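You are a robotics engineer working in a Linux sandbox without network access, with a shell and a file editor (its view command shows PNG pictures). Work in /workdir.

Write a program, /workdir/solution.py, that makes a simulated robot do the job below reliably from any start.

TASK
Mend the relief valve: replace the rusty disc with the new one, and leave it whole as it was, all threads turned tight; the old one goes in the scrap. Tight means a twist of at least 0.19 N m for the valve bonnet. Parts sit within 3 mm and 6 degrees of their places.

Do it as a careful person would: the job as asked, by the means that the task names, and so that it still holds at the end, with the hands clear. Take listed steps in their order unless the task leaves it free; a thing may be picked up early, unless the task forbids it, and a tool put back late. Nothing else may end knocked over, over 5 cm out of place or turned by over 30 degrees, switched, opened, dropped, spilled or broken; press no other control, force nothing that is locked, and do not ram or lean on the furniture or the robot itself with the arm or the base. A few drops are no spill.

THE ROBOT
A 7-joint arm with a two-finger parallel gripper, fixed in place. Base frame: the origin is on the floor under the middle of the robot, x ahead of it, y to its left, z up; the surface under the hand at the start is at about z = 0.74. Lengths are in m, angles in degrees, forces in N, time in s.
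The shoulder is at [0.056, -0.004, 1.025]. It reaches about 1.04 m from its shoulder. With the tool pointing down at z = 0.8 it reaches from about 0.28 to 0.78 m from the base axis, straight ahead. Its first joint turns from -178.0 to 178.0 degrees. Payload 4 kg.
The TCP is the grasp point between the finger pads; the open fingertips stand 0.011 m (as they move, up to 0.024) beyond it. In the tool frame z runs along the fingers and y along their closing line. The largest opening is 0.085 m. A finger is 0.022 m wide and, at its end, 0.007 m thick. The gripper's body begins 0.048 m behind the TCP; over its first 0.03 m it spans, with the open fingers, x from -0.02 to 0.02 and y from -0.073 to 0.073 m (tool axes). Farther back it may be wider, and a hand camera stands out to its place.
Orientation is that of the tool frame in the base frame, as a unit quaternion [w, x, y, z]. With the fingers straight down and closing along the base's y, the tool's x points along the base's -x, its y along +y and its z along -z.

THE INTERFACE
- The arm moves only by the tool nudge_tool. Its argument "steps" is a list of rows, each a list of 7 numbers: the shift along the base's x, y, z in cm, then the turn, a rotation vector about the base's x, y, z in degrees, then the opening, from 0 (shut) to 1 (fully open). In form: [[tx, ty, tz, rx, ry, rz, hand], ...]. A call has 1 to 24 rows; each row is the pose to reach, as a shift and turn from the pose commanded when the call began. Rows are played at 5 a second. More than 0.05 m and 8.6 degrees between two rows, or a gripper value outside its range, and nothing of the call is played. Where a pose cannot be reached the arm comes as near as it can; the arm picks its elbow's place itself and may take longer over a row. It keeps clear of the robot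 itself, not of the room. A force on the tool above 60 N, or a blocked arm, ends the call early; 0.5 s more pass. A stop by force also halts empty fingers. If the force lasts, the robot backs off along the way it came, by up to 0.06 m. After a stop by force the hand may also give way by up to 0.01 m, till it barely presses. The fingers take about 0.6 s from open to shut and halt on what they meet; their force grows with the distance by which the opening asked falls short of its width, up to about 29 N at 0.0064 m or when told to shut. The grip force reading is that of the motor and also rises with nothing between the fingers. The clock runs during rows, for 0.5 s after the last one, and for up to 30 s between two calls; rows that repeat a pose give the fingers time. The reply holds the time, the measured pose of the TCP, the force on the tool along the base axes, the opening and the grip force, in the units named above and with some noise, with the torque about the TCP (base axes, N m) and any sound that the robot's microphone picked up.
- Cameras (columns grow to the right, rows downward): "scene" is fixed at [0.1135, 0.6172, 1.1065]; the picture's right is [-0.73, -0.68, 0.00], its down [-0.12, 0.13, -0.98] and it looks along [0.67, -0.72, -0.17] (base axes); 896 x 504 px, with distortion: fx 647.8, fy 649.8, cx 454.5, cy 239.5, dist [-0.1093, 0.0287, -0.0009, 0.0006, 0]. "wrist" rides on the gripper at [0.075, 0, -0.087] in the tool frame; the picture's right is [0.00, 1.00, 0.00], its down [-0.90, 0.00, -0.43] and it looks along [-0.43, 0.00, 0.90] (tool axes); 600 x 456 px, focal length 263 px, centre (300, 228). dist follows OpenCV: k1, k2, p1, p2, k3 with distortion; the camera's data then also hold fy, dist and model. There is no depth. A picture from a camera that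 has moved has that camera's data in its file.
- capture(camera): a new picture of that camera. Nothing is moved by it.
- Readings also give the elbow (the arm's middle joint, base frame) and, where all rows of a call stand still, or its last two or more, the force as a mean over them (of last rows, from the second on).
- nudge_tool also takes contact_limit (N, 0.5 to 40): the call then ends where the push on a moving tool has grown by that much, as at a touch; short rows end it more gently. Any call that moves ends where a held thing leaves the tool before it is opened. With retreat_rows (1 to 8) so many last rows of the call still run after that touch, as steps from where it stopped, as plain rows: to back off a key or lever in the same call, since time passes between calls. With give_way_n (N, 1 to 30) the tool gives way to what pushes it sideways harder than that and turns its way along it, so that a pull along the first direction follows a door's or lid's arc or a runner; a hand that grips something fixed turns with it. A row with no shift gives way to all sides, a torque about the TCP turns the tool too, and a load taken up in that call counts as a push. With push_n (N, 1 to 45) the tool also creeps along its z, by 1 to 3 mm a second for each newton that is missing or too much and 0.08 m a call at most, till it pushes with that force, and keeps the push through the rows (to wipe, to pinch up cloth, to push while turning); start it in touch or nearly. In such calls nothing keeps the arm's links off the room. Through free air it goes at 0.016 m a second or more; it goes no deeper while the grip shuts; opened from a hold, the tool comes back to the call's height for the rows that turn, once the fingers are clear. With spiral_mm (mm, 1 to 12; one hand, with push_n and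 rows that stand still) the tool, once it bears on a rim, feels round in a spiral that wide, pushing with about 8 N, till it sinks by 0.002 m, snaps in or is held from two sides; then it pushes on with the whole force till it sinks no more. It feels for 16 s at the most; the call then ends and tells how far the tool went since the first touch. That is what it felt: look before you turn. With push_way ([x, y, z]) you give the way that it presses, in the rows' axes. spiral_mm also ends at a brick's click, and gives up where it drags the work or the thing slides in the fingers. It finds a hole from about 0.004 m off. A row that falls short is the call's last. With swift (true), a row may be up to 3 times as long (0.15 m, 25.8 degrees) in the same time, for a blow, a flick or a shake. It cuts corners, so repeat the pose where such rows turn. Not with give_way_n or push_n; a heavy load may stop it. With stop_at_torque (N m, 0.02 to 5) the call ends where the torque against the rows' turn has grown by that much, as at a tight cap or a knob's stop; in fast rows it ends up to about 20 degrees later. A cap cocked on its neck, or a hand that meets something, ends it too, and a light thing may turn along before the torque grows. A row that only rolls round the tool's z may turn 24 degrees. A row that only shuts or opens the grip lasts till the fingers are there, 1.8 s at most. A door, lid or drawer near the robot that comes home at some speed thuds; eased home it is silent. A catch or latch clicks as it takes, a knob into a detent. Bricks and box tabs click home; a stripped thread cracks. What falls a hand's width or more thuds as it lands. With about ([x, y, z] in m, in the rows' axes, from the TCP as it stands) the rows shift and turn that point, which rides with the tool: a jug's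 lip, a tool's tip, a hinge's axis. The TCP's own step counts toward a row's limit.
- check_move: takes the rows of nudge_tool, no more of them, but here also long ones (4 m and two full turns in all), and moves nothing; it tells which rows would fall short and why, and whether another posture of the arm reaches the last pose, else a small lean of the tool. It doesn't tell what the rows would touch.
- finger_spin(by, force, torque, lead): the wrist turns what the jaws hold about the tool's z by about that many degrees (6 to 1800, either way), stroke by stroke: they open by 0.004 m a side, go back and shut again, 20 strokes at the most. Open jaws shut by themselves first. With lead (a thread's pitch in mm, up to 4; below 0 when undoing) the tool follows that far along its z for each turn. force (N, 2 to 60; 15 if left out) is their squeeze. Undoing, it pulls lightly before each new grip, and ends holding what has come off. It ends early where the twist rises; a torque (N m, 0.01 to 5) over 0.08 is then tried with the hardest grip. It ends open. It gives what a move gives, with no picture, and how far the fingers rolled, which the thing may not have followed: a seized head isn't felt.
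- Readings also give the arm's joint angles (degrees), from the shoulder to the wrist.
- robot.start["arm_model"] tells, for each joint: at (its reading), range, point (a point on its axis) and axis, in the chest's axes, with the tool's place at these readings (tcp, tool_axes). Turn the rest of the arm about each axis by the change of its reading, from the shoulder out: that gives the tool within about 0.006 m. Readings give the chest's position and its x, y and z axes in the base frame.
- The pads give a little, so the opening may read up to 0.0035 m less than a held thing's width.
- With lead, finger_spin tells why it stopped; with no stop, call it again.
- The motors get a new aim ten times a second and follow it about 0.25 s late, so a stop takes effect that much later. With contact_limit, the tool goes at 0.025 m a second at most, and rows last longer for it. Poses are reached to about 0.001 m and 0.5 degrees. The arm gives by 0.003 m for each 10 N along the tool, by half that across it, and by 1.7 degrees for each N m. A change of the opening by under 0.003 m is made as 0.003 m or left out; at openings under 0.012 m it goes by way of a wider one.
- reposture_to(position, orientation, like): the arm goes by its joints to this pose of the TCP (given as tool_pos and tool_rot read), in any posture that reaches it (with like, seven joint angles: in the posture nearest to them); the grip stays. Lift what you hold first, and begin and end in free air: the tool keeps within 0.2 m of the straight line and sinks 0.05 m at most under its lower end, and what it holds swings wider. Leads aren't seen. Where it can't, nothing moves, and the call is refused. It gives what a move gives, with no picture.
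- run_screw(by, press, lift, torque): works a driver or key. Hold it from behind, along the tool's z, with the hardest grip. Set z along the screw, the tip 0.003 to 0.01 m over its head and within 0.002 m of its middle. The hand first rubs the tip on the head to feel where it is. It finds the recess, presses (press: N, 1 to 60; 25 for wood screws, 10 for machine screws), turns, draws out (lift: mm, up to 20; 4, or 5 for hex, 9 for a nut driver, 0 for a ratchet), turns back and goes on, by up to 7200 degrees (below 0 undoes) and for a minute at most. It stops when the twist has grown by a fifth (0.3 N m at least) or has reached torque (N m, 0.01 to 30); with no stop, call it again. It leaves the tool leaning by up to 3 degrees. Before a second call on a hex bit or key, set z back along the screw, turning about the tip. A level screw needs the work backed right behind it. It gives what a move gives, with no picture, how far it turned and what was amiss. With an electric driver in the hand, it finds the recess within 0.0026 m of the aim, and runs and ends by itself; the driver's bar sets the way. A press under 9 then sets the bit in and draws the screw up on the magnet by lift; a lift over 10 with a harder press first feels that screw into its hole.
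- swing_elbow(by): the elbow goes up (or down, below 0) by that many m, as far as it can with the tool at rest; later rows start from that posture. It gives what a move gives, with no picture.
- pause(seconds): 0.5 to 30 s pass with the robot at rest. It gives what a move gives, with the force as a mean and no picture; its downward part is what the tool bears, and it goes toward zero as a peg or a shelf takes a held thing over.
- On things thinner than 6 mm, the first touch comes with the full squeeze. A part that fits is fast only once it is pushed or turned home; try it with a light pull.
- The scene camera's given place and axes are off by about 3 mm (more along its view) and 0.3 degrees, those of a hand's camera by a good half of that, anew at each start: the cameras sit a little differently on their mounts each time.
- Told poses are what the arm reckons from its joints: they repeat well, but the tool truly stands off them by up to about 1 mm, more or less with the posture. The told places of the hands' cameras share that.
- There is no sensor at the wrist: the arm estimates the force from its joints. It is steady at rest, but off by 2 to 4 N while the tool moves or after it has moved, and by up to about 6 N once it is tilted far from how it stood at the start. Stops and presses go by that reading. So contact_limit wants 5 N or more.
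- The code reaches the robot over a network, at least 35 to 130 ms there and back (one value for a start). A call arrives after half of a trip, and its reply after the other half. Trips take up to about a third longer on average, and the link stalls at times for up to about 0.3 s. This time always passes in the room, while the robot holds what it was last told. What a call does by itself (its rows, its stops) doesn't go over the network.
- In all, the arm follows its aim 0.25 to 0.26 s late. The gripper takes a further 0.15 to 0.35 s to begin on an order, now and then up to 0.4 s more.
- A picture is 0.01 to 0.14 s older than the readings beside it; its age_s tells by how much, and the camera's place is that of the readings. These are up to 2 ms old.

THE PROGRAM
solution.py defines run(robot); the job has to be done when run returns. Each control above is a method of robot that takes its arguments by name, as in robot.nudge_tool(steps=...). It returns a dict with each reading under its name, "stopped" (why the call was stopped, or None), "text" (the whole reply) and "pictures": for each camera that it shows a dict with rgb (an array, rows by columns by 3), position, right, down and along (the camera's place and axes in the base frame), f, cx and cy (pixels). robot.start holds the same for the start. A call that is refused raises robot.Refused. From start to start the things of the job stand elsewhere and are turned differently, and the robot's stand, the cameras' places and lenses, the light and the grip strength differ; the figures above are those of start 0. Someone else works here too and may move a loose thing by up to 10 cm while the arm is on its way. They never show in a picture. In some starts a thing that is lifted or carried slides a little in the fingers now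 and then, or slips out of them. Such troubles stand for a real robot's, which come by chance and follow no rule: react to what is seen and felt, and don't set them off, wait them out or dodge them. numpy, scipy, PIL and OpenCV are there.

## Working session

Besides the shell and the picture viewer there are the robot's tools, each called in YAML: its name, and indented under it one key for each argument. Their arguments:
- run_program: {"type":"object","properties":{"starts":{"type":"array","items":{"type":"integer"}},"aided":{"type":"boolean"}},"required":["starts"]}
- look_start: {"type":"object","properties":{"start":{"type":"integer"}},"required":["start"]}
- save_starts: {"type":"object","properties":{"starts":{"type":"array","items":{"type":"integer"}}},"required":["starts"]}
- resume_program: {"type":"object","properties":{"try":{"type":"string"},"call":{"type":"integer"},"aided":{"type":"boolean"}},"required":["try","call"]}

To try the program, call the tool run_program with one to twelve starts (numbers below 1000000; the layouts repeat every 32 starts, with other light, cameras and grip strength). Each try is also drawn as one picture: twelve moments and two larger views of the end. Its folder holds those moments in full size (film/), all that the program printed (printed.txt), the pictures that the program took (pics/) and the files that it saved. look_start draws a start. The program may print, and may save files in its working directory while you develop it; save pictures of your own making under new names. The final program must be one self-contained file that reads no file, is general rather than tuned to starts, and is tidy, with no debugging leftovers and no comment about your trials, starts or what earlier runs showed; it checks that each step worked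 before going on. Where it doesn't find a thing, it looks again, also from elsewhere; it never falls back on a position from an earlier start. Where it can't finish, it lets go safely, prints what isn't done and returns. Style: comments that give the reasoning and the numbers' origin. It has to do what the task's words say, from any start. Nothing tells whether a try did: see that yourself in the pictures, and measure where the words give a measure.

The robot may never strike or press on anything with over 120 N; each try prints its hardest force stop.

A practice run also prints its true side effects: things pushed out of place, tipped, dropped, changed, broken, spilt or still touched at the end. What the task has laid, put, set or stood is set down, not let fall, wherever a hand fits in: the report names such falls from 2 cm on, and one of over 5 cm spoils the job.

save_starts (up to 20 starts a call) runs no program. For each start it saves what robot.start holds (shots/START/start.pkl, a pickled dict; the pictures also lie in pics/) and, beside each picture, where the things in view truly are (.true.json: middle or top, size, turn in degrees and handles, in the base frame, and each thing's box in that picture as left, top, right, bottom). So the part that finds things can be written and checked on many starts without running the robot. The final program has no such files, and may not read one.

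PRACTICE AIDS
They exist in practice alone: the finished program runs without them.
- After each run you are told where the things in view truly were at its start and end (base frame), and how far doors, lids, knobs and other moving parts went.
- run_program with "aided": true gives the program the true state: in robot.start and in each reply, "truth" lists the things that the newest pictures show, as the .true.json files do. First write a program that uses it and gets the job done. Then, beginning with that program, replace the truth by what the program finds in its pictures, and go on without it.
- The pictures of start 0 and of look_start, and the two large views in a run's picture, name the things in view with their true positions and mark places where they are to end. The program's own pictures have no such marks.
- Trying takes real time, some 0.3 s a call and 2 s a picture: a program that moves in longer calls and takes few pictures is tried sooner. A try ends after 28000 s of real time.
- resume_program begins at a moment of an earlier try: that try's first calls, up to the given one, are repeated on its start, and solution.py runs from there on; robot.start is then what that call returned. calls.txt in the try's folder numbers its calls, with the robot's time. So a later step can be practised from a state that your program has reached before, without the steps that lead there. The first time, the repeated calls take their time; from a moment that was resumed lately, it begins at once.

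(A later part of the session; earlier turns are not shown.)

```bash
cd /workdir && cat src/b_arm.py
```

```text
# --------------------------------------------------------------------------------------------
# The arm
# --------------------------------------------------------------------------------------------

class Upset(Exception):
    """Something is not as it was believed to be; looking again may sort it out."""


class OutOfReach(Upset):
    """A move has fallen short."""


class Blocked(Upset):
    """The hand can't get at a part because of another one."""

    def __init__(self, part):
        super().__init__(f"the {part.name} is in the way")
        self.part = part


class GiveUp(Exception):
    """The job can't be finished."""


SHOULDER = np.array([0.06, 0.0, 1.025])
FULL_OPENING = 0.085
PAD = 0.011  # half the width of a finger
TOUCH = 7.0  # N; the force reading wanders by up to 4 N while the arm moves


def heading_of(point):
    return azimuth_of(point - SHOULDER)


def near_heading(yaw, point):
    """The same yaw, counted so that the last joint is within half a turn of its middle."""
    return heading_of(point) + wrap(yaw - heading_of(point))


class Hand(namedtuple("Hand", "tcp yaw tilt")):
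    """A pose of the hand with its closing line level. The camera is on the side that yaw
    points to, and tilt swings the fingers from straight down towards that side."""

    @property
    def axes(self):
        x, z = toward(self.yaw, 90 - self.tilt), toward(self.yaw, 180 - self.tilt)
        return np.column_stack([x, np.cross(z, x), z])

    def shifted(self, shift):
        return self._replace(tcp=self.tcp + shift)

    def raised(self, height):
        return self.shifted(height * UP)

    def between(self, other, share):
        return Hand(*(a + share * (b - a) for a, b in zip(self, other)))

    def reachable(self):
        """With the elbow up. By the arm's model the upper arm is 0.421 long, the forearm 0.314
        and the hand 0.310, and the wrist bends by 117 and rolls by 175 degrees at most."""
        fingers = self.axes[:, 2]
        wrist = self.tcp - 0.310 * fingers - SHOULDER
        span = length(wrist)
        if not 0.28 < span < 0.718 or abs(self.yaw - heading_of(self.tcp)) > 150:
            return False
        droop = np.degrees(np.arccos((span ** 2 + 0.314 ** 2 - 0.421 ** 2) / (2 * span * 0.314)))
        forearm = toward(azimuth_of(wrist), lean_of(wrist / span) + droop)
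        return forearm @ fingers > np.cos(np.radians(110))

    def balls(self, width):
        """Balls (x, y, z, radius) that cover the hand; the first eight are its fingers' ends."""
        tip, pad = fingertip(width) / MM, width / 2 / MM
        paired = [(5.5, pad + 3.5, tip - 5.5, 5.5), (-5.5, pad + 3.5, tip - 5.5, 5.5),
                  (4, pad + 5, tip - 18, 7.5), (-4, pad + 5, tip - 18, 7.5),
                  (0, pad + 8, tip - 32, 13), (0, pad + 14, tip - 48, 18),
                  (0, pad / 2 + 34, -54, 21), (0, 46, -80, 22), (0, 14, -68, 22)]
        balls = [(x, side * y, z, r) for x, y, z, r in paired for side in (1, -1)]
        balls += [(80, 0, -100, 22), (50, 0, -105, 20), (60, 0, -158, 25), (-47, 0, -100, 22)]
        balls += [(0, 0, z, 44) for z in range(-110, -320, -40)]  # wrist
        balls = np.array(balls) * MM
        return np.column_stack([self.tcp + balls[:, :3] @ self.axes.T, balls[:, 3]])

    def headroom(self, width):
        """Heights of the lowest fingertip corner, and of the lowest point of the rest."""
        tilt = np.radians(self.tilt)
        corner = self.tcp[2] - fingertip(width) * np.cos(tilt) - PAD * abs(np.sin(tilt))
        balls = self.balls(width)[8:]
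        return corner, (balls[:, 2] - balls[:, 3]).min()


class Arm:
    """Moves the hand. Rows count from the commanded pose, so that is kept track of in aim."""

    def __init__(self, robot):
        self.robot = robot
        self.opening = FULL_OPENING
        self.read(robot.start)
        self.resync()

    def read(self, reply):
        w, x, y, z = reply["tool_rot"]
        self.tool = Rotation.from_quat([x, y, z, w]).as_matrix()
        self.tcp, self.width = np.array(reply["tool_pos"]), reply["grip_width"]
        self.joints, self.text, self.clock = reply["joint angles"], reply["text"], reply["clock"]
        return reply["stopped"]

    def resync(self):
        yaw = near_heading(azimuth_of(self.tool[:, 1]) + 90, self.tcp)
        tilt = np.degrees(np.arctan2(self.tool[2, 0], -self.tool[2, 2]))
        self.aim, self.aim_axes = Hand(self.tcp, yaw, tilt), self.tool

    def rows(self, path):
        """The shift and turn from the commanded pose to each pose of a path."""
        rows, last = [], np.zeros(3)
        for hand in path:
            turn = Rotation.from_matrix(hand.axes @ self.aim_axes.T).as_rotvec(degrees=True)
            long_way = turn * (1 - 360 / max(length(turn), 1e-6))
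            last = turn if length(turn - last) <= length(long_way - last) else long_way
            rows.append((hand.tcp - self.aim.tcp, last))
        return rows

    def steps(self, rows):
        return [[float(x) for x in (*100 * shift, *turn, self.opening / FULL_OPENING)]
                for shift, turn in rows]

    def can(self, path):
        """Asks the robot whether the arm, as it stands, would get through these poses."""
        return "fall short" not in self.robot.check_move(steps=self.steps(self.rows(path)))["text"]

    def play(self, rows, end, **options):
        """Plays rows that lead to the pose end. False if the asked-for touch or torque came."""
        stopped = self.read(self.robot.nudge_tool(steps=self.steps(rows), **options))
        way = rows[-1][0]
        if "out of reach" in self.text:
            self.resync()
            raise OutOfReach("a pose is out of reach")
        if not stopped:
            # A move ends some 0.4 mm off by chance, and aim drifts from what the robot was told
            # by up to 1 mm. Taking over a quarter of each long move's miss removes the drift.
            # A miss of several mm in free air is no chance, and is taken over in full.
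            miss = (self.tcp - end.tcp) * (length(way) > 0.01)
            drift = miss if length(miss) > 4 * MM and not options else 0.25 * miss * [1, 1, 0]
            self.aim, self.aim_axes = end.shifted(drift), end.axes
        elif "row's line" in stopped:
            self.aim = self.aim.shifted(way * ((self.tcp - self.aim.tcp) @ way) / (way @ way))
        else:
            self.resync()
        if stopped and "asked" not in stopped:
            raise Upset(stopped)
        return not stopped

    def follow(self, path, **options):
        """Moves through the poses, five a second. False at a touch."""
        for first in range(0, len(path), 22):  # at 8 degrees a row, less than half a turn
            piece = path[first:first + 22]
            if not self.play(self.rows(piece), piece[-1], **options):
                return False
        return True

    def go(self, hand, step=0.03, **options):
        """Moves straight to a pose, by step a row. False at a touch."""
        turn = np.hypot(hand.yaw - self.aim.yaw, hand.tilt - self.aim.tilt)
        count = int(max(length(hand.tcp - self.aim.tcp) / step, turn / 7)) + 1
        return self.follow([self.aim.between(hand, (k + 1) / count) for k in range(count)],
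                           **options)

    def feel(self, shift, step):
        """Shifts the hand until it touches something. False if it did.

        The force reading can jump by itself, so a touch has to come twice at the same place.
        """
        goal, last = self.aim.shifted(shift), None
        while not self.go(goal, step, contact_limit=TOUCH):
            if last is not None and (self.tcp - last) @ unit(shift) < 0.7 * MM:
                return False
            last = self.tcp
        return True

    def centre(self, point, target):
        """Brings a point of the tool frame over the target."""
        self.go(self.aim.shifted((target - self.aim.tcp - self.tool @ point) * [1, 1, 0]))

    def roll(self, by, rise=0.0, step=23.0, **options):
        """Turns the upright hand about the vertical, as far as the last joint allows."""
        count = int(abs(by) / step) + 1
        rows = [(rise * UP * (k + 1) / count, by * UP * (k + 1) / count) for k in range(count)]
        with suppress(OutOfReach):
            self.play(rows, self.aim.raised(rise)._replace(yaw=self.aim.yaw + by), **options)

    def spin(self, by, torque, pitch):
        """Screws on what is between the fingers, by feel. True if the torque was reached."""
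        self.read(self.robot.finger_spin(by=by, force=30, torque=torque, lead=pitch / MM))
        self.opening = self.width
        self.resync()
        return "rose to the torque" in self.text

    def open(self, width):
        self.opening = float(np.clip(width, 0, FULL_OPENING))
        self.play([(np.zeros(3), np.zeros(3))], self.aim)

    def grip(self, width):
        """Shuts the fingers on something of that width; True if they met it.

        9 mm short of the width gives the full force, and should the part go, the fingers won't
        snap on to the stem inside it.
        """
        self.open(width - 9 * MM)
        # The pads give, so the opening may read up to 3.5 mm less.
        return -4.5 * MM < self.width - width < 3 * MM

    @property
    def gripping(self):
        return self.width > self.opening + 2 * MM

    def raise_elbow(self):
        """Rolling the hand far swings the elbow aside, which costs reach. This undoes it."""
        if abs(self.joints[2]) > 30:
            self.read(self.robot.swing_elbow(by=0.3))

    def reposture(self, hand):
        """Goes to a pose with the elbow up and the last joint in the middle of its range."""
        x, y, z, w = Rotation.from_matrix(hand.axes).as_quat().tolist()
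        try:
            self.read(self.robot.reposture_to(position=hand.tcp.tolist(), orientation=[w, x, y, z],
                                              like=[heading_of(hand.tcp), 40, 0, 60, 0, 80, 0]))
            self.resync()
        except self.robot.Refused:
            self.go(hand)

    def wait(self, seconds):
        self.read(self.robot.pause(seconds=seconds))

    def shoot(self):
        """A wrist picture, with the hand's pose and opening read at rest just before it."""
        self.wait(0.5)
        picture = self.robot.capture(camera="wrist")["pictures"]["wrist"]
        return picture, self.tcp, self.tool, self.width
```

```bash
cd /workdir && sed -n 1,420p src/d_job.py
```

```text
# --------------------------------------------------------------------------------------------
# The job
# --------------------------------------------------------------------------------------------

class Grip(namedtuple("Grip", "yaw tilt pinch height width spare")):
    """The point at that height on the part's axis comes to lie at pinch in the tool frame.
    width is the part's there, and the fingers come open by spare more."""

    def hand(self, pose):
        hand = Hand(pose.base + self.height * pose.axis, self.yaw, self.tilt)
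        return hand.shifted(-hand.axes @ self.pinch)

    def reaches(self, points):
        """Whether the arm can hold the part upright at each of the points with this grip."""
        return all(self._replace(yaw=heading_of(point)).hand(Pose(point, UP)).reachable()
                   for point in points)


SPARES = (0.022, 0.012)  # the wider opening forgives more, the narrower one needs less room
TURNS = (0, 45, -45, 90, -90, 135, -135)  # ways to face, counted from the most usual one
TWIST = 0.3  # N m; the task's 0.19 and a margin, and less than the fingers slip at
PATIENCE = 3600  # s; five times what the job takes when nothing falls

# A part in the hand: its pose in the tool frame and the grip that it was taken with.
Hold = namedtuple("Hold", "part pose grip")


def pinch_point(width, limits):
    """The point farthest inside the pads that keeps their corners off what is below.

    limits are pairs of a tilt of the hand and the room below the pinched point at that tilt.
    Gives the point in the tool frame and its distance from the pads' edges, or None.
    """
    aside = np.arange(-8.5, 8.6, 0.5) * MM
    depth = np.full(len(aside), 18 * MM)  # the middle of the pads
    for tilt, room in limits:
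        sin, cos = np.sin(np.radians(tilt)), np.cos(np.radians(tilt))
        depth = np.minimum(depth, (room - PAD * abs(sin) - aside * sin) / cos)
    inside = np.minimum(PAD - np.abs(aside), depth)
    best = np.argmax(inside - 0.3 * np.abs(aside))
    if inside[best] < 2.2 * MM:
        best = np.argmax(inside)
    if inside[best] < 2.2 * MM:
        return None
    return np.array([aside[best], 0, fingertip(width) - depth[best]]), inside[best]


class Job:
    def __init__(self, robot):
        self.arm, self.bench = Arm(robot), Bench()
        self.white = self.mount = None  # the table's colour and the camera's seat
        self.hold = None
        self.doubt = 0.0  # how much lower than believed the held part may hang
        self.misses = []  # place and yaw of the grips in which the fingers met something else
        self.pushed = []  # place and direction of the pushes given to parts
        self.tight = False

    # ---- looking ----

    def look(self):
        if self.arm.clock > PATIENCE and not self.hold:
            raise GiveUp("it takes too long")
        return View(*self.arm.shoot(), self.white, self.mount)

    def survey(self):
        """Looks the table over from above the card's height and finds valve, tray and disc."""
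        arm, bench, shots = self.arm, self.bench, []
        arm.go(arm.aim.raised(max(1.12 - arm.tcp[2], 0)))
        for x, sides in ((0.53, (-0.15, 0.25)), (0.45, (0.45, -0.4)), (0.6, (-0.05, 0.12))):
            # Tilted by 30 degrees the camera sees the far half of the table, by 5 the near one.
            for y, tilt in zip(np.repeat(sides, 2), (5, 30, 30, 5)):
                hand = Hand(np.array([x, y, 1.12]), 0.5 * heading_of(np.array([x, y, 0])), tilt)
                if shots:
                    arm.go(hand)
                else:
                    arm.reposture(hand)
                shots.append(arm.shoot())
            self.white = table_colour([shot[0]["rgb"] for shot in shots])
            views = [View(*shot, self.white, NOMINAL_MOUNT) for shot in shots]
            self.mount = calibrate(views)
            bench.valve, bench.tray = bench.find_valve(views), bench.find_tray(views)
            if bench.valve is not None and bench.tray is not None:
                break
        else:
            raise GiveUp("the valve or the scrap tray was not found")
        bench.map_table(views)
        bench.close_valve()
        self.search(bench.new, views)

    def look_at(self, point, distance, aside):
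        """Two views of a point from that far along the fingers, from its left and right."""
        views, posts = [], self.bench.posts()
        for side in (aside, -aside):
            for tilt in range(0 if distance < 0.2 else 15, 60, 5):
                hand = Hand(point, heading_of(point), tilt)
                hand = hand.shifted(hand.axes @ [0, side, -distance])
                hand = hand.raised(max(self.lift_needed(hand, posts, 0), 0))
                try:
                    if hand.reachable():
                        self.travel(hand)
                        views.append(self.look())
                        break
                except OutOfReach:
                    self.unwind()
        return views

    def search(self, part, views=None):
        """Finds a part and how it lies: first around its last place, then all over the table."""
        bench = self.bench
        part.placed = False
        self.make_ready(FULL_OPENING)  # the fingers hide least so
        last = bench.valve if part.pose is None else part.middle() * [1, 1, 0] + TABLE * UP
        places = [(last, 0.27), (last, 0.17), (bench.valve, 0.22)]
        places += [(np.array([x, y, TABLE]), 0.27) for x, y in (
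            (0.55, 0.05), (0.75, 0.3), (0.45, 0.45), (0.45, -0.35), (0.75, -0.2), (0.8, 0.05))]
        # Twice round, since it may still have been rolling, or a ghost was the real thing.
        for _ in range(2):
            for place, distance in places:
                views = views or self.look_at(place, distance, 0.07)
                for sighting in bench.candidates(part, views):
                    close = self.look_at(part.middle(sighting.pose), 0.11, 0.05)
                    pose = bench.identify(part, close, sighting.pose)
                    if pose:
                        part.pose, part.found = pose, True
                        return bench.review(part, views)
                    part.ghosts.append(part.middle(sighting.pose))
                views = None
            part.ghosts = []
        raise GiveUp(f"the {part.name} was not found")

    def sight(self, part, reach):
        """The best sighting of the part on its support, up to reach mm from where it should be.

        A flat part passes for itself when it lies upside down, but then its other side agrees
        at least one and a half times as well, and nothing is sighted.
        """
        match, pose = self.bench.match(part, [self.look()]), part.pose
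        poses = [pose]
        if 180 in part.rests and abs(pose.axis[2]) > 0.99:
            poses.append(part.resting(part.middle(), -pose.axis, part.support()))
        # What lies on its side may roll, but stays put lengthwise, where its shadow looks like it.
        shifts = lattice((reach, reach, 0), 0.6)
        shifts = shifts[np.abs(shifts @ pose.axis) < 3 * MM]
        seen = [match.fit(match.scan(p, shifts).pose, SLIDING) for p in poses]
        return seen[0] if seen[0].merit >= seen[-1].merit else NOTHING

    def locate(self, part, reach):
        """Corrects the part's place from one view, or has it searched for. The lean of a fallen
        part may be off by some degrees, so its outline needn't agree as well."""
        sighting = self.sight(part, reach)
        if not (self.bench.proves(part, sighting)
                or lean_of(part.pose.axis) > 3 and sighting.passes(0.25)):
            self.note_miss(part, self.arm.aim.yaw)
            raise Upset(f"the {part.name} is not where it was")
        part.pose = sighting.pose

    def sits_at(self, part, height):
        """Whether a picture shows the part on the valve's axis, at most 2.4 mm above a height.
        A picture is good to about 1 mm for this, and what has caught sits 4.5 mm high or more."""
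        bench = self.bench
        match = bench.match(part, [self.look()])
        rough = match.scan(Pose(bench.valve + (height - TABLE) * UP, UP), lattice((0, 0, 7), 0.5))
        seen = match.fit(rough.pose, RISING)
        return (seen.good and seen.pose.base[2] < height + 2.4 * MM
                and bench.off_axis(seen.pose.base) < 2 * MM)

    # ---- moving about ----

    def held_pose(self, hand=None):
        tcp, axes = (hand.tcp, hand.axes) if hand else (self.arm.tcp, self.arm.tool)
        return Pose(tcp + axes @ self.hold.pose.base, axes @ self.hold.pose.axis)

    def lift_needed(self, hand, posts, floor):
        """How much higher the hand has to be to pass 20 mm beside or 10 mm above the posts,
        and floor above the table, with what it holds."""
        balls = hand.balls(self.arm.width)
        if self.hold:
            points = self.hold.part.points(self.held_pose(hand)) - self.doubt * UP
            balls = np.vstack([balls, np.column_stack([points, np.zeros(len(points))])])
        beside, above = heights_over(balls, posts)
        short = np.where(beside < balls[:, 3:] + 0.02, balls[:, 3:] + 0.01 - above, -1.0)
        return max(short.max(), (TABLE + floor + balls[:, 3] - balls[:, 2]).max())

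    def route(self, goal):
        """The poses in which the hand passes over everything on its way to above the goal.

        The empty hand stays above the tallest loose part, wherever that may have been moved.
        A part is carried low, so that it wouldn't fall far, but with 25 mm more over loose
        things in case it slides down in the fingers.
        """
        start = self.arm.aim
        posts = self.bench.posts(self.hold and self.hold.part)
        posts[np.linalg.norm(posts[:, :2] - self.bench.valve[:2], axis=1) > 0.01, 3] += 0.025
        way = length((goal.tcp - start.tcp)[:2])
        turn = np.hypot(goal.yaw - start.yaw, goal.tilt - start.tilt)
        step = 0.015 if self.hold else 0.03
        count = int(max(way / step, turn / 6)) + 1
        path = [start.between(goal, k / count) for k in range(count + 1)]
        floor = 0.045 if self.hold else 0.135
        need = np.array([hand.tcp[2] + self.lift_needed(hand, posts, floor) for hand in path])
        need[[0, -1]] = np.maximum(need[[0, -1]], [start.tcp[2], goal.tcp[2]])
        # One hump without dips, and with slopes that one row can climb.
        need = np.minimum(np.maximum.accumulate(need), np.maximum.accumulate(need[::-1])[::-1])
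        apart = np.abs(np.subtract.outer(np.arange(count + 1), np.arange(count + 1)))
        need = (need - step * apart).max(1)
        return [hand.raised(z - hand.tcp[2]) for hand, z in zip(path, need)]

    def travel(self, goal):
        """Goes up, along the route and down, with a halt at each corner so that none is cut."""
        arm, path, step = self.arm, self.route(goal), 0.015 if self.hold else 0.03
        if path[0].tcp[2] > arm.aim.tcp[2] + MM:
            arm.go(path[0], step)
        arm.follow(path[1:])
        if path[-1].tcp[2] > goal.tcp[2] + MM:
            arm.go(goal, step)

    def make_ready(self, opening):
        """Lifts the empty hand clear of everything, and only then sets its opening."""
        self.arm.go(self.route(self.arm.aim)[0])
        self.arm.open(opening)

    def can_visit(self, hand):
        """Whether the arm can get to a pose and from there up to the height it travels at."""
        path = self.route(hand.raised(0.04))
        return self.arm.can(path[::len(path) // 20 + 1]
                            + [path[-1], hand, hand.raised(max(0.92 - hand.tcp[2], 0.04))])

    def unwind(self):
        """Gets the arm out of an awkward posture, well above everything."""
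        tcp = np.array([*self.arm.tcp[:2], max(self.arm.tcp[2], 1.0)])
        hands = [Hand(tcp, heading_of(tcp), tilt) for tilt in range(15, 76, 10)]
        self.arm.reposture(next((hand for hand in hands if hand.reachable()), hands[-1]))

    # ---- choosing grips ----
    # Grips are offered with a bonus. It is counted in m, like the room around the hand.

    def top_grips(self, part, ends):
        """Grips from above, for a part that stands or is in the valve. The less tilt the better,
        as long as the arm also reaches the poses in ends with it."""
        (height, floor, width), (base, axis) = part.top, part.pose
        yaws = heading_of(base) + np.arange(-120, 121, 15)
        if lean_of(axis) > 3:
            yaws = [near_heading(azimuth_of(axis) + turn, base) for turn in (0, 180)]
        elif self.bench.in_valve(part):
            yaws = [heading_of(base)]
        for tilt in range(0, 45, 5):
            pinch = pinch_point(width, [(tilt, height - floor)])
            for yaw, spare in product(yaws if pinch else [], SPARES):
                grip = Grip(yaw, tilt, pinch[0], height, width, spare)
                yield 0.008 * grip.reaches(ends) - tilt * 0.1 * MM, grip

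    @staticmethod
    def side_grips(part, pose, lean):
        """Grips with which a fallen part can be turned to a lean.

        The fingers close across the part's axis, so tilting the hand turns it. The hand can't
        lie flat on the table, so a quarter turn is shared between picking and putting.
        """
        (height, width), now = part.side, lean_of(pose.axis)
        after = part.resting(pose.base, toward(0, lean))
        rooms = [part.middle(p)[2] - part.support(p) - 1.2 * MM for p in (pose, after)]
        ways = [(azimuth_of(pose.axis), 1), (azimuth_of(pose.axis) + 180, -1)]
        if now > 177:
            ways = product(range(0, 360, 30), (1, -1))
        own = np.array(part.posts(pose))
        for (yaw, sign), tilt in product(ways, range(-60, 61, 3)):
            end = tilt + sign * (now - lean)
            pinch = abs(end) < 65 and pinch_point(width, zip((tilt, end), rooms))
            for spare in SPARES if pinch else []:
                grip = Grip(near_heading(yaw, pose.base), tilt, pinch[0], height, width, spare)
                put = grip._replace(tilt=end).hand(after)
                if (put.headroom(width + spare)[1] > TABLE + 3 * MM
                        and clearance(grip.hand(pose).balls(width)[12:], own) > 0):
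                    yield 0.5 * min(pinch[1], 0.006) - abs(tilt + end) * 0.02 * MM, grip

    @staticmethod
    def end_grips(part):
        """A part that has rolled up against something can still be taken by its ends, and a
        disc by the faces of its 8 mm thick foot, with the fingertips 1 mm short of its stem."""
        (base, axis), disc = part.pose, part.shape in (NEW_DISC, RUSTY_DISC)
        if (disc or not part.long) and abs(lean_of(axis) - part.rests[1]) < 12:
            width, room = 8 * MM if disc else part.shape.height, base[2] - part.support() - 1.2 * MM
            for turn, tilt in product((90, -90), range(-45, 46, 5)):
                pinch = ((fingertip(width) + part.side[1] / 2 + MM) * UP if disc
                         else pinch_point(width, [(tilt, room), (0, room)])[0])
                yaw = near_heading(azimuth_of(axis) + turn, base)
                yield -abs(tilt) * 0.04 * MM, Grip(yaw, tilt, pinch, width / 2, width, 0.016)

    @staticmethod
    def better_leans(part, pose):
        """The leans worth turning a part to, best first: upright, then on its side."""
        return [lean for lean in part.rests[:2] if lean == 0 or lean < lean_of(pose.axis) - 20]

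    def turning_grips(self, part, pose):
        """Grips that bring a fallen part nearer to upright."""
        for lean in self.better_leans(part, pose):
            for bonus, grip in self.side_grips(part, pose, lean):
                yield bonus + (0.010 if lean == 0 else 0.007), grip

    def misses_at(self, point):
        return [yaw for place, yaw in self.misses if length(place - point) < 0.01]

    def ranked(self, part, pose, offers):
        """(score, gap around the hand, grip) for the offered grips within reach, best first."""
        posts, ranked = self.bench.posts(part), []
        missed = self.misses_at(part.middle(pose))
        for bonus, grip in offers:
            hand, opening = grip.hand(pose), grip.width + grip.spare
            if not (hand.reachable() and hand.raised(max(0.91 - hand.tcp[2], 0.02)).reachable()):
                continue
            gap = 0.025 if self.bench.in_valve(part) else min(
                clearance(hand.balls(opening), posts),
                hand.headroom(opening)[1] - part.support(pose))
            # The first 8 mm of room count most, and a bonus is of no use without any.
            score = (min(gap, 0.008) + 0.2 * min(gap, 0.025) + 0.2 * grip.spare
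                     + (bonus if gap > 3 * MM else min(bonus, 0))
                     - abs(grip.yaw - heading_of(hand.tcp)) * 0.02 * MM
                     - 0.012 * sum(abs(wrap(2 * (grip.yaw - yaw))) < 70 for yaw in missed))
            ranked.append((score, gap, grip))
        return sorted(ranked, key=lambda entry: -entry[0])

    def choose(self, part, offers):
        """The best of the offered grips that the arm can carry out from where it is."""
        self.arm.raise_elbow()
        refused = []
        ranked = self.ranked(part, part.pose, offers)
        # Where fingers have missed twice, or there is no room for them, the part is shifted.
        if not self.bench.in_valve(part):
            misses = len(self.misses_at(part.middle()))
            ranked = [entry for entry in ranked if entry[1] > -4 * MM and misses % 3 < 2]
        for _, _, grip in ranked:
            if all(abs(grip.yaw - g.yaw) > 20 or abs(grip.tilt - g.tilt) > 4 for g in refused):
                if self.can_visit(grip.hand(part.pose)):
                    return grip
                refused.append(grip)
        if self.bench.in_valve(part):
            raise OutOfReach(f"the {part.name} is out of reach")
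        self.rake(part)
        raise Upset(f"the {part.name} can't be gripped where it lies")

    def pushes(self, part):
        """(point, direction) for pushing a part, best first: on to free table, towards the
        robot, and not as tried before. A long part is pushed across one end, which turns it."""
        bench, (base, axis) = self.bench, part.pose
        points = [base + z * axis for z in (0.006, part.shape.height - 0.012)]
        posts, options = bench.posts(part), []
        for point, turn in product(points if part.long else [part.middle()], range(0, 360, 30)):
            way = toward(heading_of(point) + 180 + turn)
            path = (point + np.outer([0.02, 0.035, 0.05], way)) * [1, 1, 0] + TABLE * UP
            free = np.minimum(at_points(bench.room, path), heights_over(path, posts)[0].min(1))
            tried = sum(length(p - point) < 0.02 and w @ way > 0.6 for p, w in self.pushed)
            score = (np.clip(free, 0, 0.03).mean() + 0.01 * np.cos(np.radians(turn))
                     - 0.015 * part.long * abs(way @ axis) - 0.03 * tried)
            options.append((score, point, way))
        return [option[1:] for option in sorted(options, key=lambda option: -option[0])]

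    def plan_rake(self, part):
        """Where to set the shut fingers down, the stroke from there and the push it makes."""
        others, own = self.bench.posts(part), np.array(part.posts())
        for (point, way), turn, behind, aside, deep, tilt in product(
                self.pushes(part), (0, 90, -90), (0.02, 0.035, 0.05), (0, 0.007, -0.007), (1, 0.3),
                range(0, 60, 10)):
            start = point - behind * way + aside * np.cross(UP, way)
            start[2] -= deep * min(point[2] - part.support() - 2 * MM, 0.025)
            hand = Hand(np.zeros(3), heading_of(point) + turn, tilt)
            hand = hand.shifted(start - hand.axes @ [-PAD * (tilt > 0), 0, fingertip(0)])
            stroke, balls = (behind + 0.05) * way, hand.balls(0)
            # Every 5 mm of the way is checked, so that no thin wall is missed.
            swept = np.linspace(balls, balls + [*stroke, 0], 21)
            if (hand.reachable() and hand.shifted(stroke).reachable()
                    and clearance(balls, own) > 2 * MM
                    and all(clearance(step, others) > MM for step in swept)
                    and self.can_visit(hand)):
                return hand, stroke, (point, way)
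        # Of several parts that stand close by, the uppermost has to go first.
        near = [other for other in self.bench.others(part) if lean_of(other.pose.axis) < 3
                and length((other.middle() - part.middle())[:2]) < 0.075]
        if near:
            raise Blocked(max(near, key=lambda other: other.pose.base[2]))
        part.ghosts.append(part.middle())
        part.found = False
        raise OutOfReach(f"the {part.name} is out of reach")

    def rake(self, part):
        """Shifts a part by 50 mm with the shut fingers."""
        arm = self.arm
        hand, stroke, push = self.plan_rake(part)
        self.pushed.append(push)
        self.note_miss(part, hand.yaw)
        self.make_ready(0)
        self.travel(hand.raised(0.07))
        if not arm.feel(-0.07 * UP, 0.005):
            arm.go(arm.aim.raised(MM))
        arm.feel(stroke, 0.005)
        arm.go(arm.aim.shifted(-0.005 * unit(stroke)))

    # ---- picking and putting ----

    def note_miss(self, part, yaw):
        """What is still there after four grips and two pushes may well be something else."""
        self.misses.append((part.middle(), yaw))
        if len(self.misses_at(part.middle())) % 6 == 0:
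            part.ghosts.append(part.middle())
        part.found = False

    def approach(self, part, grip):
        """Brings the open fingers around a part, looking on the way and when they are there."""
        arm = self.arm
        opening = grip.width + grip.spare
        self.make_ready(opening)
        hand = grip.hand(part.pose)
        top = part.points(part.pose)[:, 2].max()
        rise = max(top + 0.015 - hand.headroom(opening)[0], 0.035)
        self.travel(hand.raised(rise))
        self.locate(part, 12)
        arm.go(grip.hand(part.pose).raised(rise))
        # Stopping 3 mm early keeps the fingertips off the table until the last look is done.
        # If they land on something low, like the base plate, a shallower grip may still do.
```

```bash
cd /workdir && sed -n 420,534p src/d_job.py; echo .......; sed -n 628,840p src/d_job.py
```

```text
        # If they land on something low, like the base plate, a shallower grip may still do.
        landed = not arm.feel(-(rise - 3 * MM) * UP, 0.005)
        if landed:
            arm.go(arm.aim.raised(MM))
            pinched = part.pose.base + grip.height * part.pose.axis
            if (pinched - arm.tcp) @ arm.tool[:, 2] > fingertip(grip.width) - 2 * MM:
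                self.note_miss(part, grip.yaw)
                raise Upset("the fingers met something on their way down")
        self.locate(part, 8)
        shift = grip.hand(part.pose).tcp - arm.aim.tcp
        if abs(shift @ arm.tool[:, 1]) > grip.spare / 2:
            raise Upset(f"the {part.name} is no longer between the fingers")
        arm.feel(shift * [1, 1, not landed], 0.0015)

    def pick(self, part, grip):
        """Takes a part and notes how it sits in the hand while it still rests on its support."""
        arm = self.arm
        self.approach(part, grip)
        part.placed = False
        if not arm.grip(grip.width):
            self.note_miss(part, grip.yaw)
            raise Upset(f"the fingers did not close on the {part.name}")
        # The pads centre the part and square it up.
        (base, axis), across = part.pose, arm.tool[:, 1]
        pinched = base + grip.height * axis
        pinched = pinched - ((pinched - arm.tcp) @ across) * across
        endwise = (axis @ across) * across
        axis = unit(endwise if length(endwise) > 0.7 else axis - endwise)
        part.pose = Pose(pinched - grip.height * axis, axis)
        sighting = self.sight(part, 3)
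        base, axis = sighting.pose if sighting.good else part.pose
        self.hold = Hold(part, Pose((base - arm.tcp) @ arm.tool, axis @ arm.tool), grip)
        self.doubt, self.misses, part.ghosts = 0.0, [], []
        arm.go(arm.aim.raised(0.01), 0.003)

    def check_hold(self):
        """Looks at the part in the hand. False if it has slid; the hold is then brought up to
        date."""
        arm, (part, _, grip) = self.arm, self.hold
        view = self.look()
        if not arm.gripping:
            raise Upset(f"the {part.name} has left the hand")
        match, expected = self.bench.match(part, [view]), self.held_pose()
        same = match.fit(expected, SLIDING)
        # A stem's sides still agree when it has slid along them, so lower poses are compared.
        lower = match.scan(expected, lattice((0.5, 0.5, 13), 0.5) - 17 * MM * UP)
        if (same.good and length(same.pose.base - expected.base) < 1.2 * MM
                and lower.merit < 1.3 * same.merit):
            self.doubt = 0.0
            return True
        # The pads leave it free to slide between them and to swing about the closing line.
        pinch, rough = arm.tcp + arm.tool @ grip.pinch, []
        shifts = lattice((8, 0, 6), 1) @ arm.tool.T
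        slides = np.arange(0, 0.6 * part.shape.height, 0.012)
        for swing, slide in product(range(-60, 61, 3), slides):
            turn = Rotation.from_rotvec(swing * arm.tool[:, 1], degrees=True)
            base = pinch + turn.apply(expected.base - pinch - slide * UP)
            rough.append(match.scan(Pose(base, turn.apply(expected.axis)), shifts, 1.2))
        best = likeliest(match.fit(s.pose, (3, 0.3, 3, 0.1, 4, 0.1), arm.tool)
                         for s in by_merit(rough)[:5])
        if best.good:
            pose = Pose((best.pose.base - arm.tcp) @ arm.tool, best.pose.axis @ arm.tool)
            self.hold = self.hold._replace(pose=pose)
        # What can't be made out may have slid to its very end.
        self.doubt = 0.0 if best.good else part.shape.height / 2
        return False

    def hand_for(self, point, lean=0.0, turn=0.0, support=TABLE):
        """The pose of the hand that rests the held part at a lean, with its middle over point.
        turn is the hand's yaw from pointing away from the robot."""
        part, (base, axis), _ = self.hold
        # The tilt that stands it up; no tilt does that to a part that is held by its ends.
        upright = np.degrees(np.arctan2(axis[0], -axis[2])) if abs(axis[1]) < 0.7 else 90.0
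        tilt = min((wrap(upright - lean), wrap(upright + lean)), key=abs)
        hand = Hand(np.zeros(3), heading_of(point) + turn, tilt)
        rest = part.resting(point, hand.axes @ axis, support)
        return hand.shifted(rest.base - hand.axes @ base)

    def lift_clear(self):
        """Draws the held part straight up until it is clear of all that is below it."""
        arm, posts = self.arm, self.bench.posts(self.hold.part)
        for _ in range(3):
            arm.go(arm.aim.raised(max(self.lift_needed(arm.aim, posts, 0.03), 0)), 0.012)
            if self.check_hold():
                return

    def let_go(self):
        part, _, grip = self.hold
        part.pose, self.hold = self.held_pose(), None
        self.arm.open(grip.width + grip.spare)
        return part

    def set_down(self, hand, support):
        """Lowers the held part from above the pose hand until it bears, lets go, and looks
        whether it stays as it was put."""
        arm = self.arm
        early = not arm.feel((hand.tcp[2] + 5 * MM - arm.tcp[2]) * UP, 0.005)
        if early and arm.tcp[2] > hand.tcp[2] + 8 * MM:
            # Either the part hangs lower than it did, or it isn't the table that it bears on.
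            self.check_hold()
            if self.hold.part.support(self.held_pose()) - self.doubt > support + 8 * MM:
                self.bench.avoid(self.hold.part.middle(self.held_pose()))
                raise Upset("something is in the way")
        if not early and arm.feel(-0.03 * UP, 0.0015) and arm.feel(-0.07 * UP, 0.003):
            raise Upset("the part met nothing where it should bear")
        part = self.let_go()
        part.pose = part.resting(part.middle(), part.pose.axis, support)
        if lean_of(part.pose.axis) < 10:
            part.pose = part.resting(part.middle(), UP, support)
            self.locate(part, 6)
        else:
            part.found = False  # it may roll or tip, so it gets a proper look
        return part

    def plan_set_aside(self):
.......
            # The part below may have been knocked askew, so that one is looked at again.
            for below in [p for p in bench.others(part) if bench.in_valve(p)][-1:]:
                below.found = False
            raise Upset(f"the {part.name} does not go in")
        self.let_go()
        part.pose = bench.seat_of(part)
        part.found = part.placed = self.sits_at(part, part.seat)

    def transfer(self, part, goal):
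        """Takes a part one step towards the "table", the "tray" or the "valve"."""
        bench = self.bench
        upright = lean_of(part.pose.axis) < 3
        if not (upright or bench.in_valve(part)):
            offers = [*self.turning_grips(part, part.pose), *self.end_grips(part),
                      *self.side_grips(part, part.pose, lean_of(part.pose.axis))]
            self.pick(part, self.choose(part, offers))
            return self.set_aside()
        # A disc has to be held above the valve's neck, and the others above the disc's stem.
        ends = [bench.valve + (0.11 if part in (bench.rusty, bench.new) else 0.17) * UP]
        ends += [bench.tray[0] + 0.07 * UP] if goal == "tray" else []
        grip = self.choose(part, self.top_grips(part, ends))
        self.pick(part, grip)
        if goal == "table" or not (upright and grip.reaches(ends)):
            self.set_aside()
        elif goal == "tray":
            self.scrap()
        else:
            self.insert()

    def next_transfer(self):
        """The part to move next and where to, going by how things are now. None at the end."""
        bench = self.bench
        order = [bench.new, *bench.stack, bench.bonnet]
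        on_valve = [part for part in bench.parts if bench.in_valve(part)]
        for part in bench.parts:
            if not (part.placed or part in on_valve or bench.parked(part)):
                return part, "table"
        if on_valve != order[:len(on_valve)] or not all(p.placed for p in on_valve[:-1]):
            return on_valve[-1], "tray" if on_valve[-1] is bench.rusty else "table"
        if not bench.rusty.placed:
            return bench.rusty, "tray"
        return next(((part, "valve") for part in order if not part.placed), None)

    def swap_discs(self):
        """Takes the valve apart and builds it up again, which is twelve transfers at best."""
        for _ in range(60):
            self.catch_up()
            transfer = self.next_transfer()
            if transfer is None:
                return
            try:
                self.transfer(*transfer)
            except Blocked as blocked:
                self.transfer(blocked.part, "table")
        raise GiveUp("the parts don't stay where they are put")

    # ---- the thread ----

    def straddle_bonnet(self):
        """Puts the open hand upright around the bonnet on the valve."""
        bonnet = self.bench.bonnet
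        grip = self.choose(bonnet, self.top_grips(bonnet, [bonnet.pose.base + 0.07 * UP]))
        self.approach(bonnet, grip)
        self.arm.go(grip._replace(tilt=0).hand(bonnet.pose), 0.01)
        return grip

    def release_bonnet(self, grip):
        self.arm.open(grip.width + grip.spare)
        self.arm.roll(grip.yaw - self.arm.aim.yaw)
        self.arm.raise_elbow()

    def stroke(self, grip, by, **options):
        """Turns the bonnet with a new grip, following its thread. Gives the angle turned."""
        arm = self.arm
        arm.open(grip.width + 0.016)
        arm.roll(grip.yaw - by / 2 - arm.aim.yaw)
        arm.centre(np.zeros(3), self.bench.valve)
        if not arm.grip(grip.width):
            raise Upset("the fingers did not close on the bonnet")
        start = arm.aim.yaw
        arm.roll(by, PITCH * by / 360, **options)
        return arm.aim.yaw - start

    def unscrew(self):
        """Turns the bonnet off its thread and leaves it sitting loose."""
        bench = self.bench
        grip = self.straddle_bonnet()
        # This close look, in the posture that the arm works in, gives the valve's axis best.
        bench.move_valve(bench.bonnet.pose.base)
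        # Four strokes make the thread's three turns and 20 degrees more.
        for k in range(10):
            self.stroke(grip, 275 if k < 4 else 120)
            if k >= 3 and self.comes_up():
                bench.bonnet.pose, bench.bonnet.placed = bench.seat_of(bench.bonnet), False
                return self.release_bonnet(grip)
        raise GiveUp("the bonnet does not come off")

    def comes_up(self):
        """A light pull of about 15 N: a free bonnet follows the hand, and one that is still in
        its thread lets it rise by less than 1 mm."""
        arm = self.arm
        start, height = arm.aim, arm.tcp[2]
        try:
            arm.go(start.raised(7 * MM), 0.002)
        except Upset:  # it has slid out of the fingers, so it was free
            return True
        free = arm.tcp[2] - height > 3 * MM
        arm.go(start, 0.002)
        return free

    def screw_on(self):
        """Turns the bonnet down its thread, and notes whether it came tight."""
        arm, bench = self.arm, self.bench
        grip = self.straddle_bonnet()
        # Quick strokes up to 80 degrees before the thread's end. The torque reading wanders by
        # 0.2 N m, so it takes three strokes in a row without headway to mean anything.
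        turned, stalls = 0.0, 0
        while turned < 970 and stalls < 3:
            step = -self.stroke(grip, -min(275, 1000 - turned), stop_at_torque=TWIST)
            turned, stalls = turned + step, stalls + 1 if step < 30 else 0
        # The rest is done by feel, and has to be felt twice. Should weak fingers slip before
        # they reach the twist, a lower one that still is over the task's is asked for.
        felt = 0
        for twist in [TWIST] * 5 + [0.24] * 3:
            felt = felt + 1 if arm.spin(180, twist, PITCH) else 0
            if felt == 2:
                break
        self.release_bonnet(grip)
        # A crossed thread is hard to turn too, but leaves the bonnet high.
        self.tight = felt == 2 and self.sits_at(bench.bonnet, BONNET_TIGHT)

    # ---- the whole ----

    def catch_up(self):
        """Empties the hand and finds all the parts that are lost."""
        if self.hold:
            self.set_aside()
        while lost := [part for part in self.bench.parts if not part.found]:
            self.search(lost[0])

    def recover(self, upset):
        """After an upset: keeps what is still held, else frees the hand and lets things settle."""
        arm = self.arm
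        if self.hold and not arm.gripping:
            self.hold.part.pose, self.hold.part.found, self.hold = self.held_pose(), False, None
        if not self.hold:
            arm.open(arm.width + 0.012)
            arm.wait(2.0)
        if isinstance(upset, OutOfReach):
            self.unwind()

    def persist(self, step, tries):
        """Does a step, and after an upset goes on with it from how things are then."""
        for _ in range(tries):
            try:
                if self.bench.valve is not None and self.bench.bonnet.pose:
                    self.catch_up()
                return step()
            except (Upset, self.arm.robot.Refused) as upset:
                reason = upset
                with suppress(Upset):
                    self.recover(upset)
        raise GiveUp(reason)

    def mend(self):
        self.persist(self.survey, 3)
        # If the bonnet runs wrong, it is undone and set on afresh.
        for _ in range(3):
            self.persist(self.unscrew, 3)
            self.persist(self.swap_discs, 40)
            self.persist(self.screw_on, 3)
            if self.tight:
                return
        raise GiveUp("the bonnet did not come tight")

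    def undone(self):
        bench = self.bench
        todo = [f"fit the {part.name}" for part in bench.parts[1:] if not part.placed]
        return (["scrap the rusty disc"] * (not bench.rusty.placed) + todo
                + ["tighten the bonnet"] * (not self.tight))

    def withdraw(self):
        """Sets down whatever is held and takes the hand up, clear of everything."""
        arm = self.arm
        try:
            if self.hold and arm.gripping:
                self.set_aside()
        except (Upset, GiveUp):
            if self.hold and arm.gripping:
                arm.feel(-0.25 * UP, 0.003)
        if arm.gripping:
            arm.open(arm.width + 0.016)
        above = arm.aim.raised(max(0.97 - arm.tcp[2], 0))
        hands = [above._replace(tilt=tilt) for tilt in (above.tilt, 10, 25, 40)]
        arm.go(next((hand for hand in hands if arm.can([hand])), above), 0.02)


def run(robot):
    job = Job(robot)
    try:
        job.mend()
        print("The valve has its new disc and is tight; the rusty disc is in the scrap.")
    except Exception as reason:  # whatever it was, the hand still has to let go safely
        print(f"Stopped: {reason}. Not done: {'; '.join(job.undone())}.")
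    try:
        job.withdraw()
    except (Upset, robot.Refused) as reason:
        print(f"The hand could not be taken clear: {reason}.")
```

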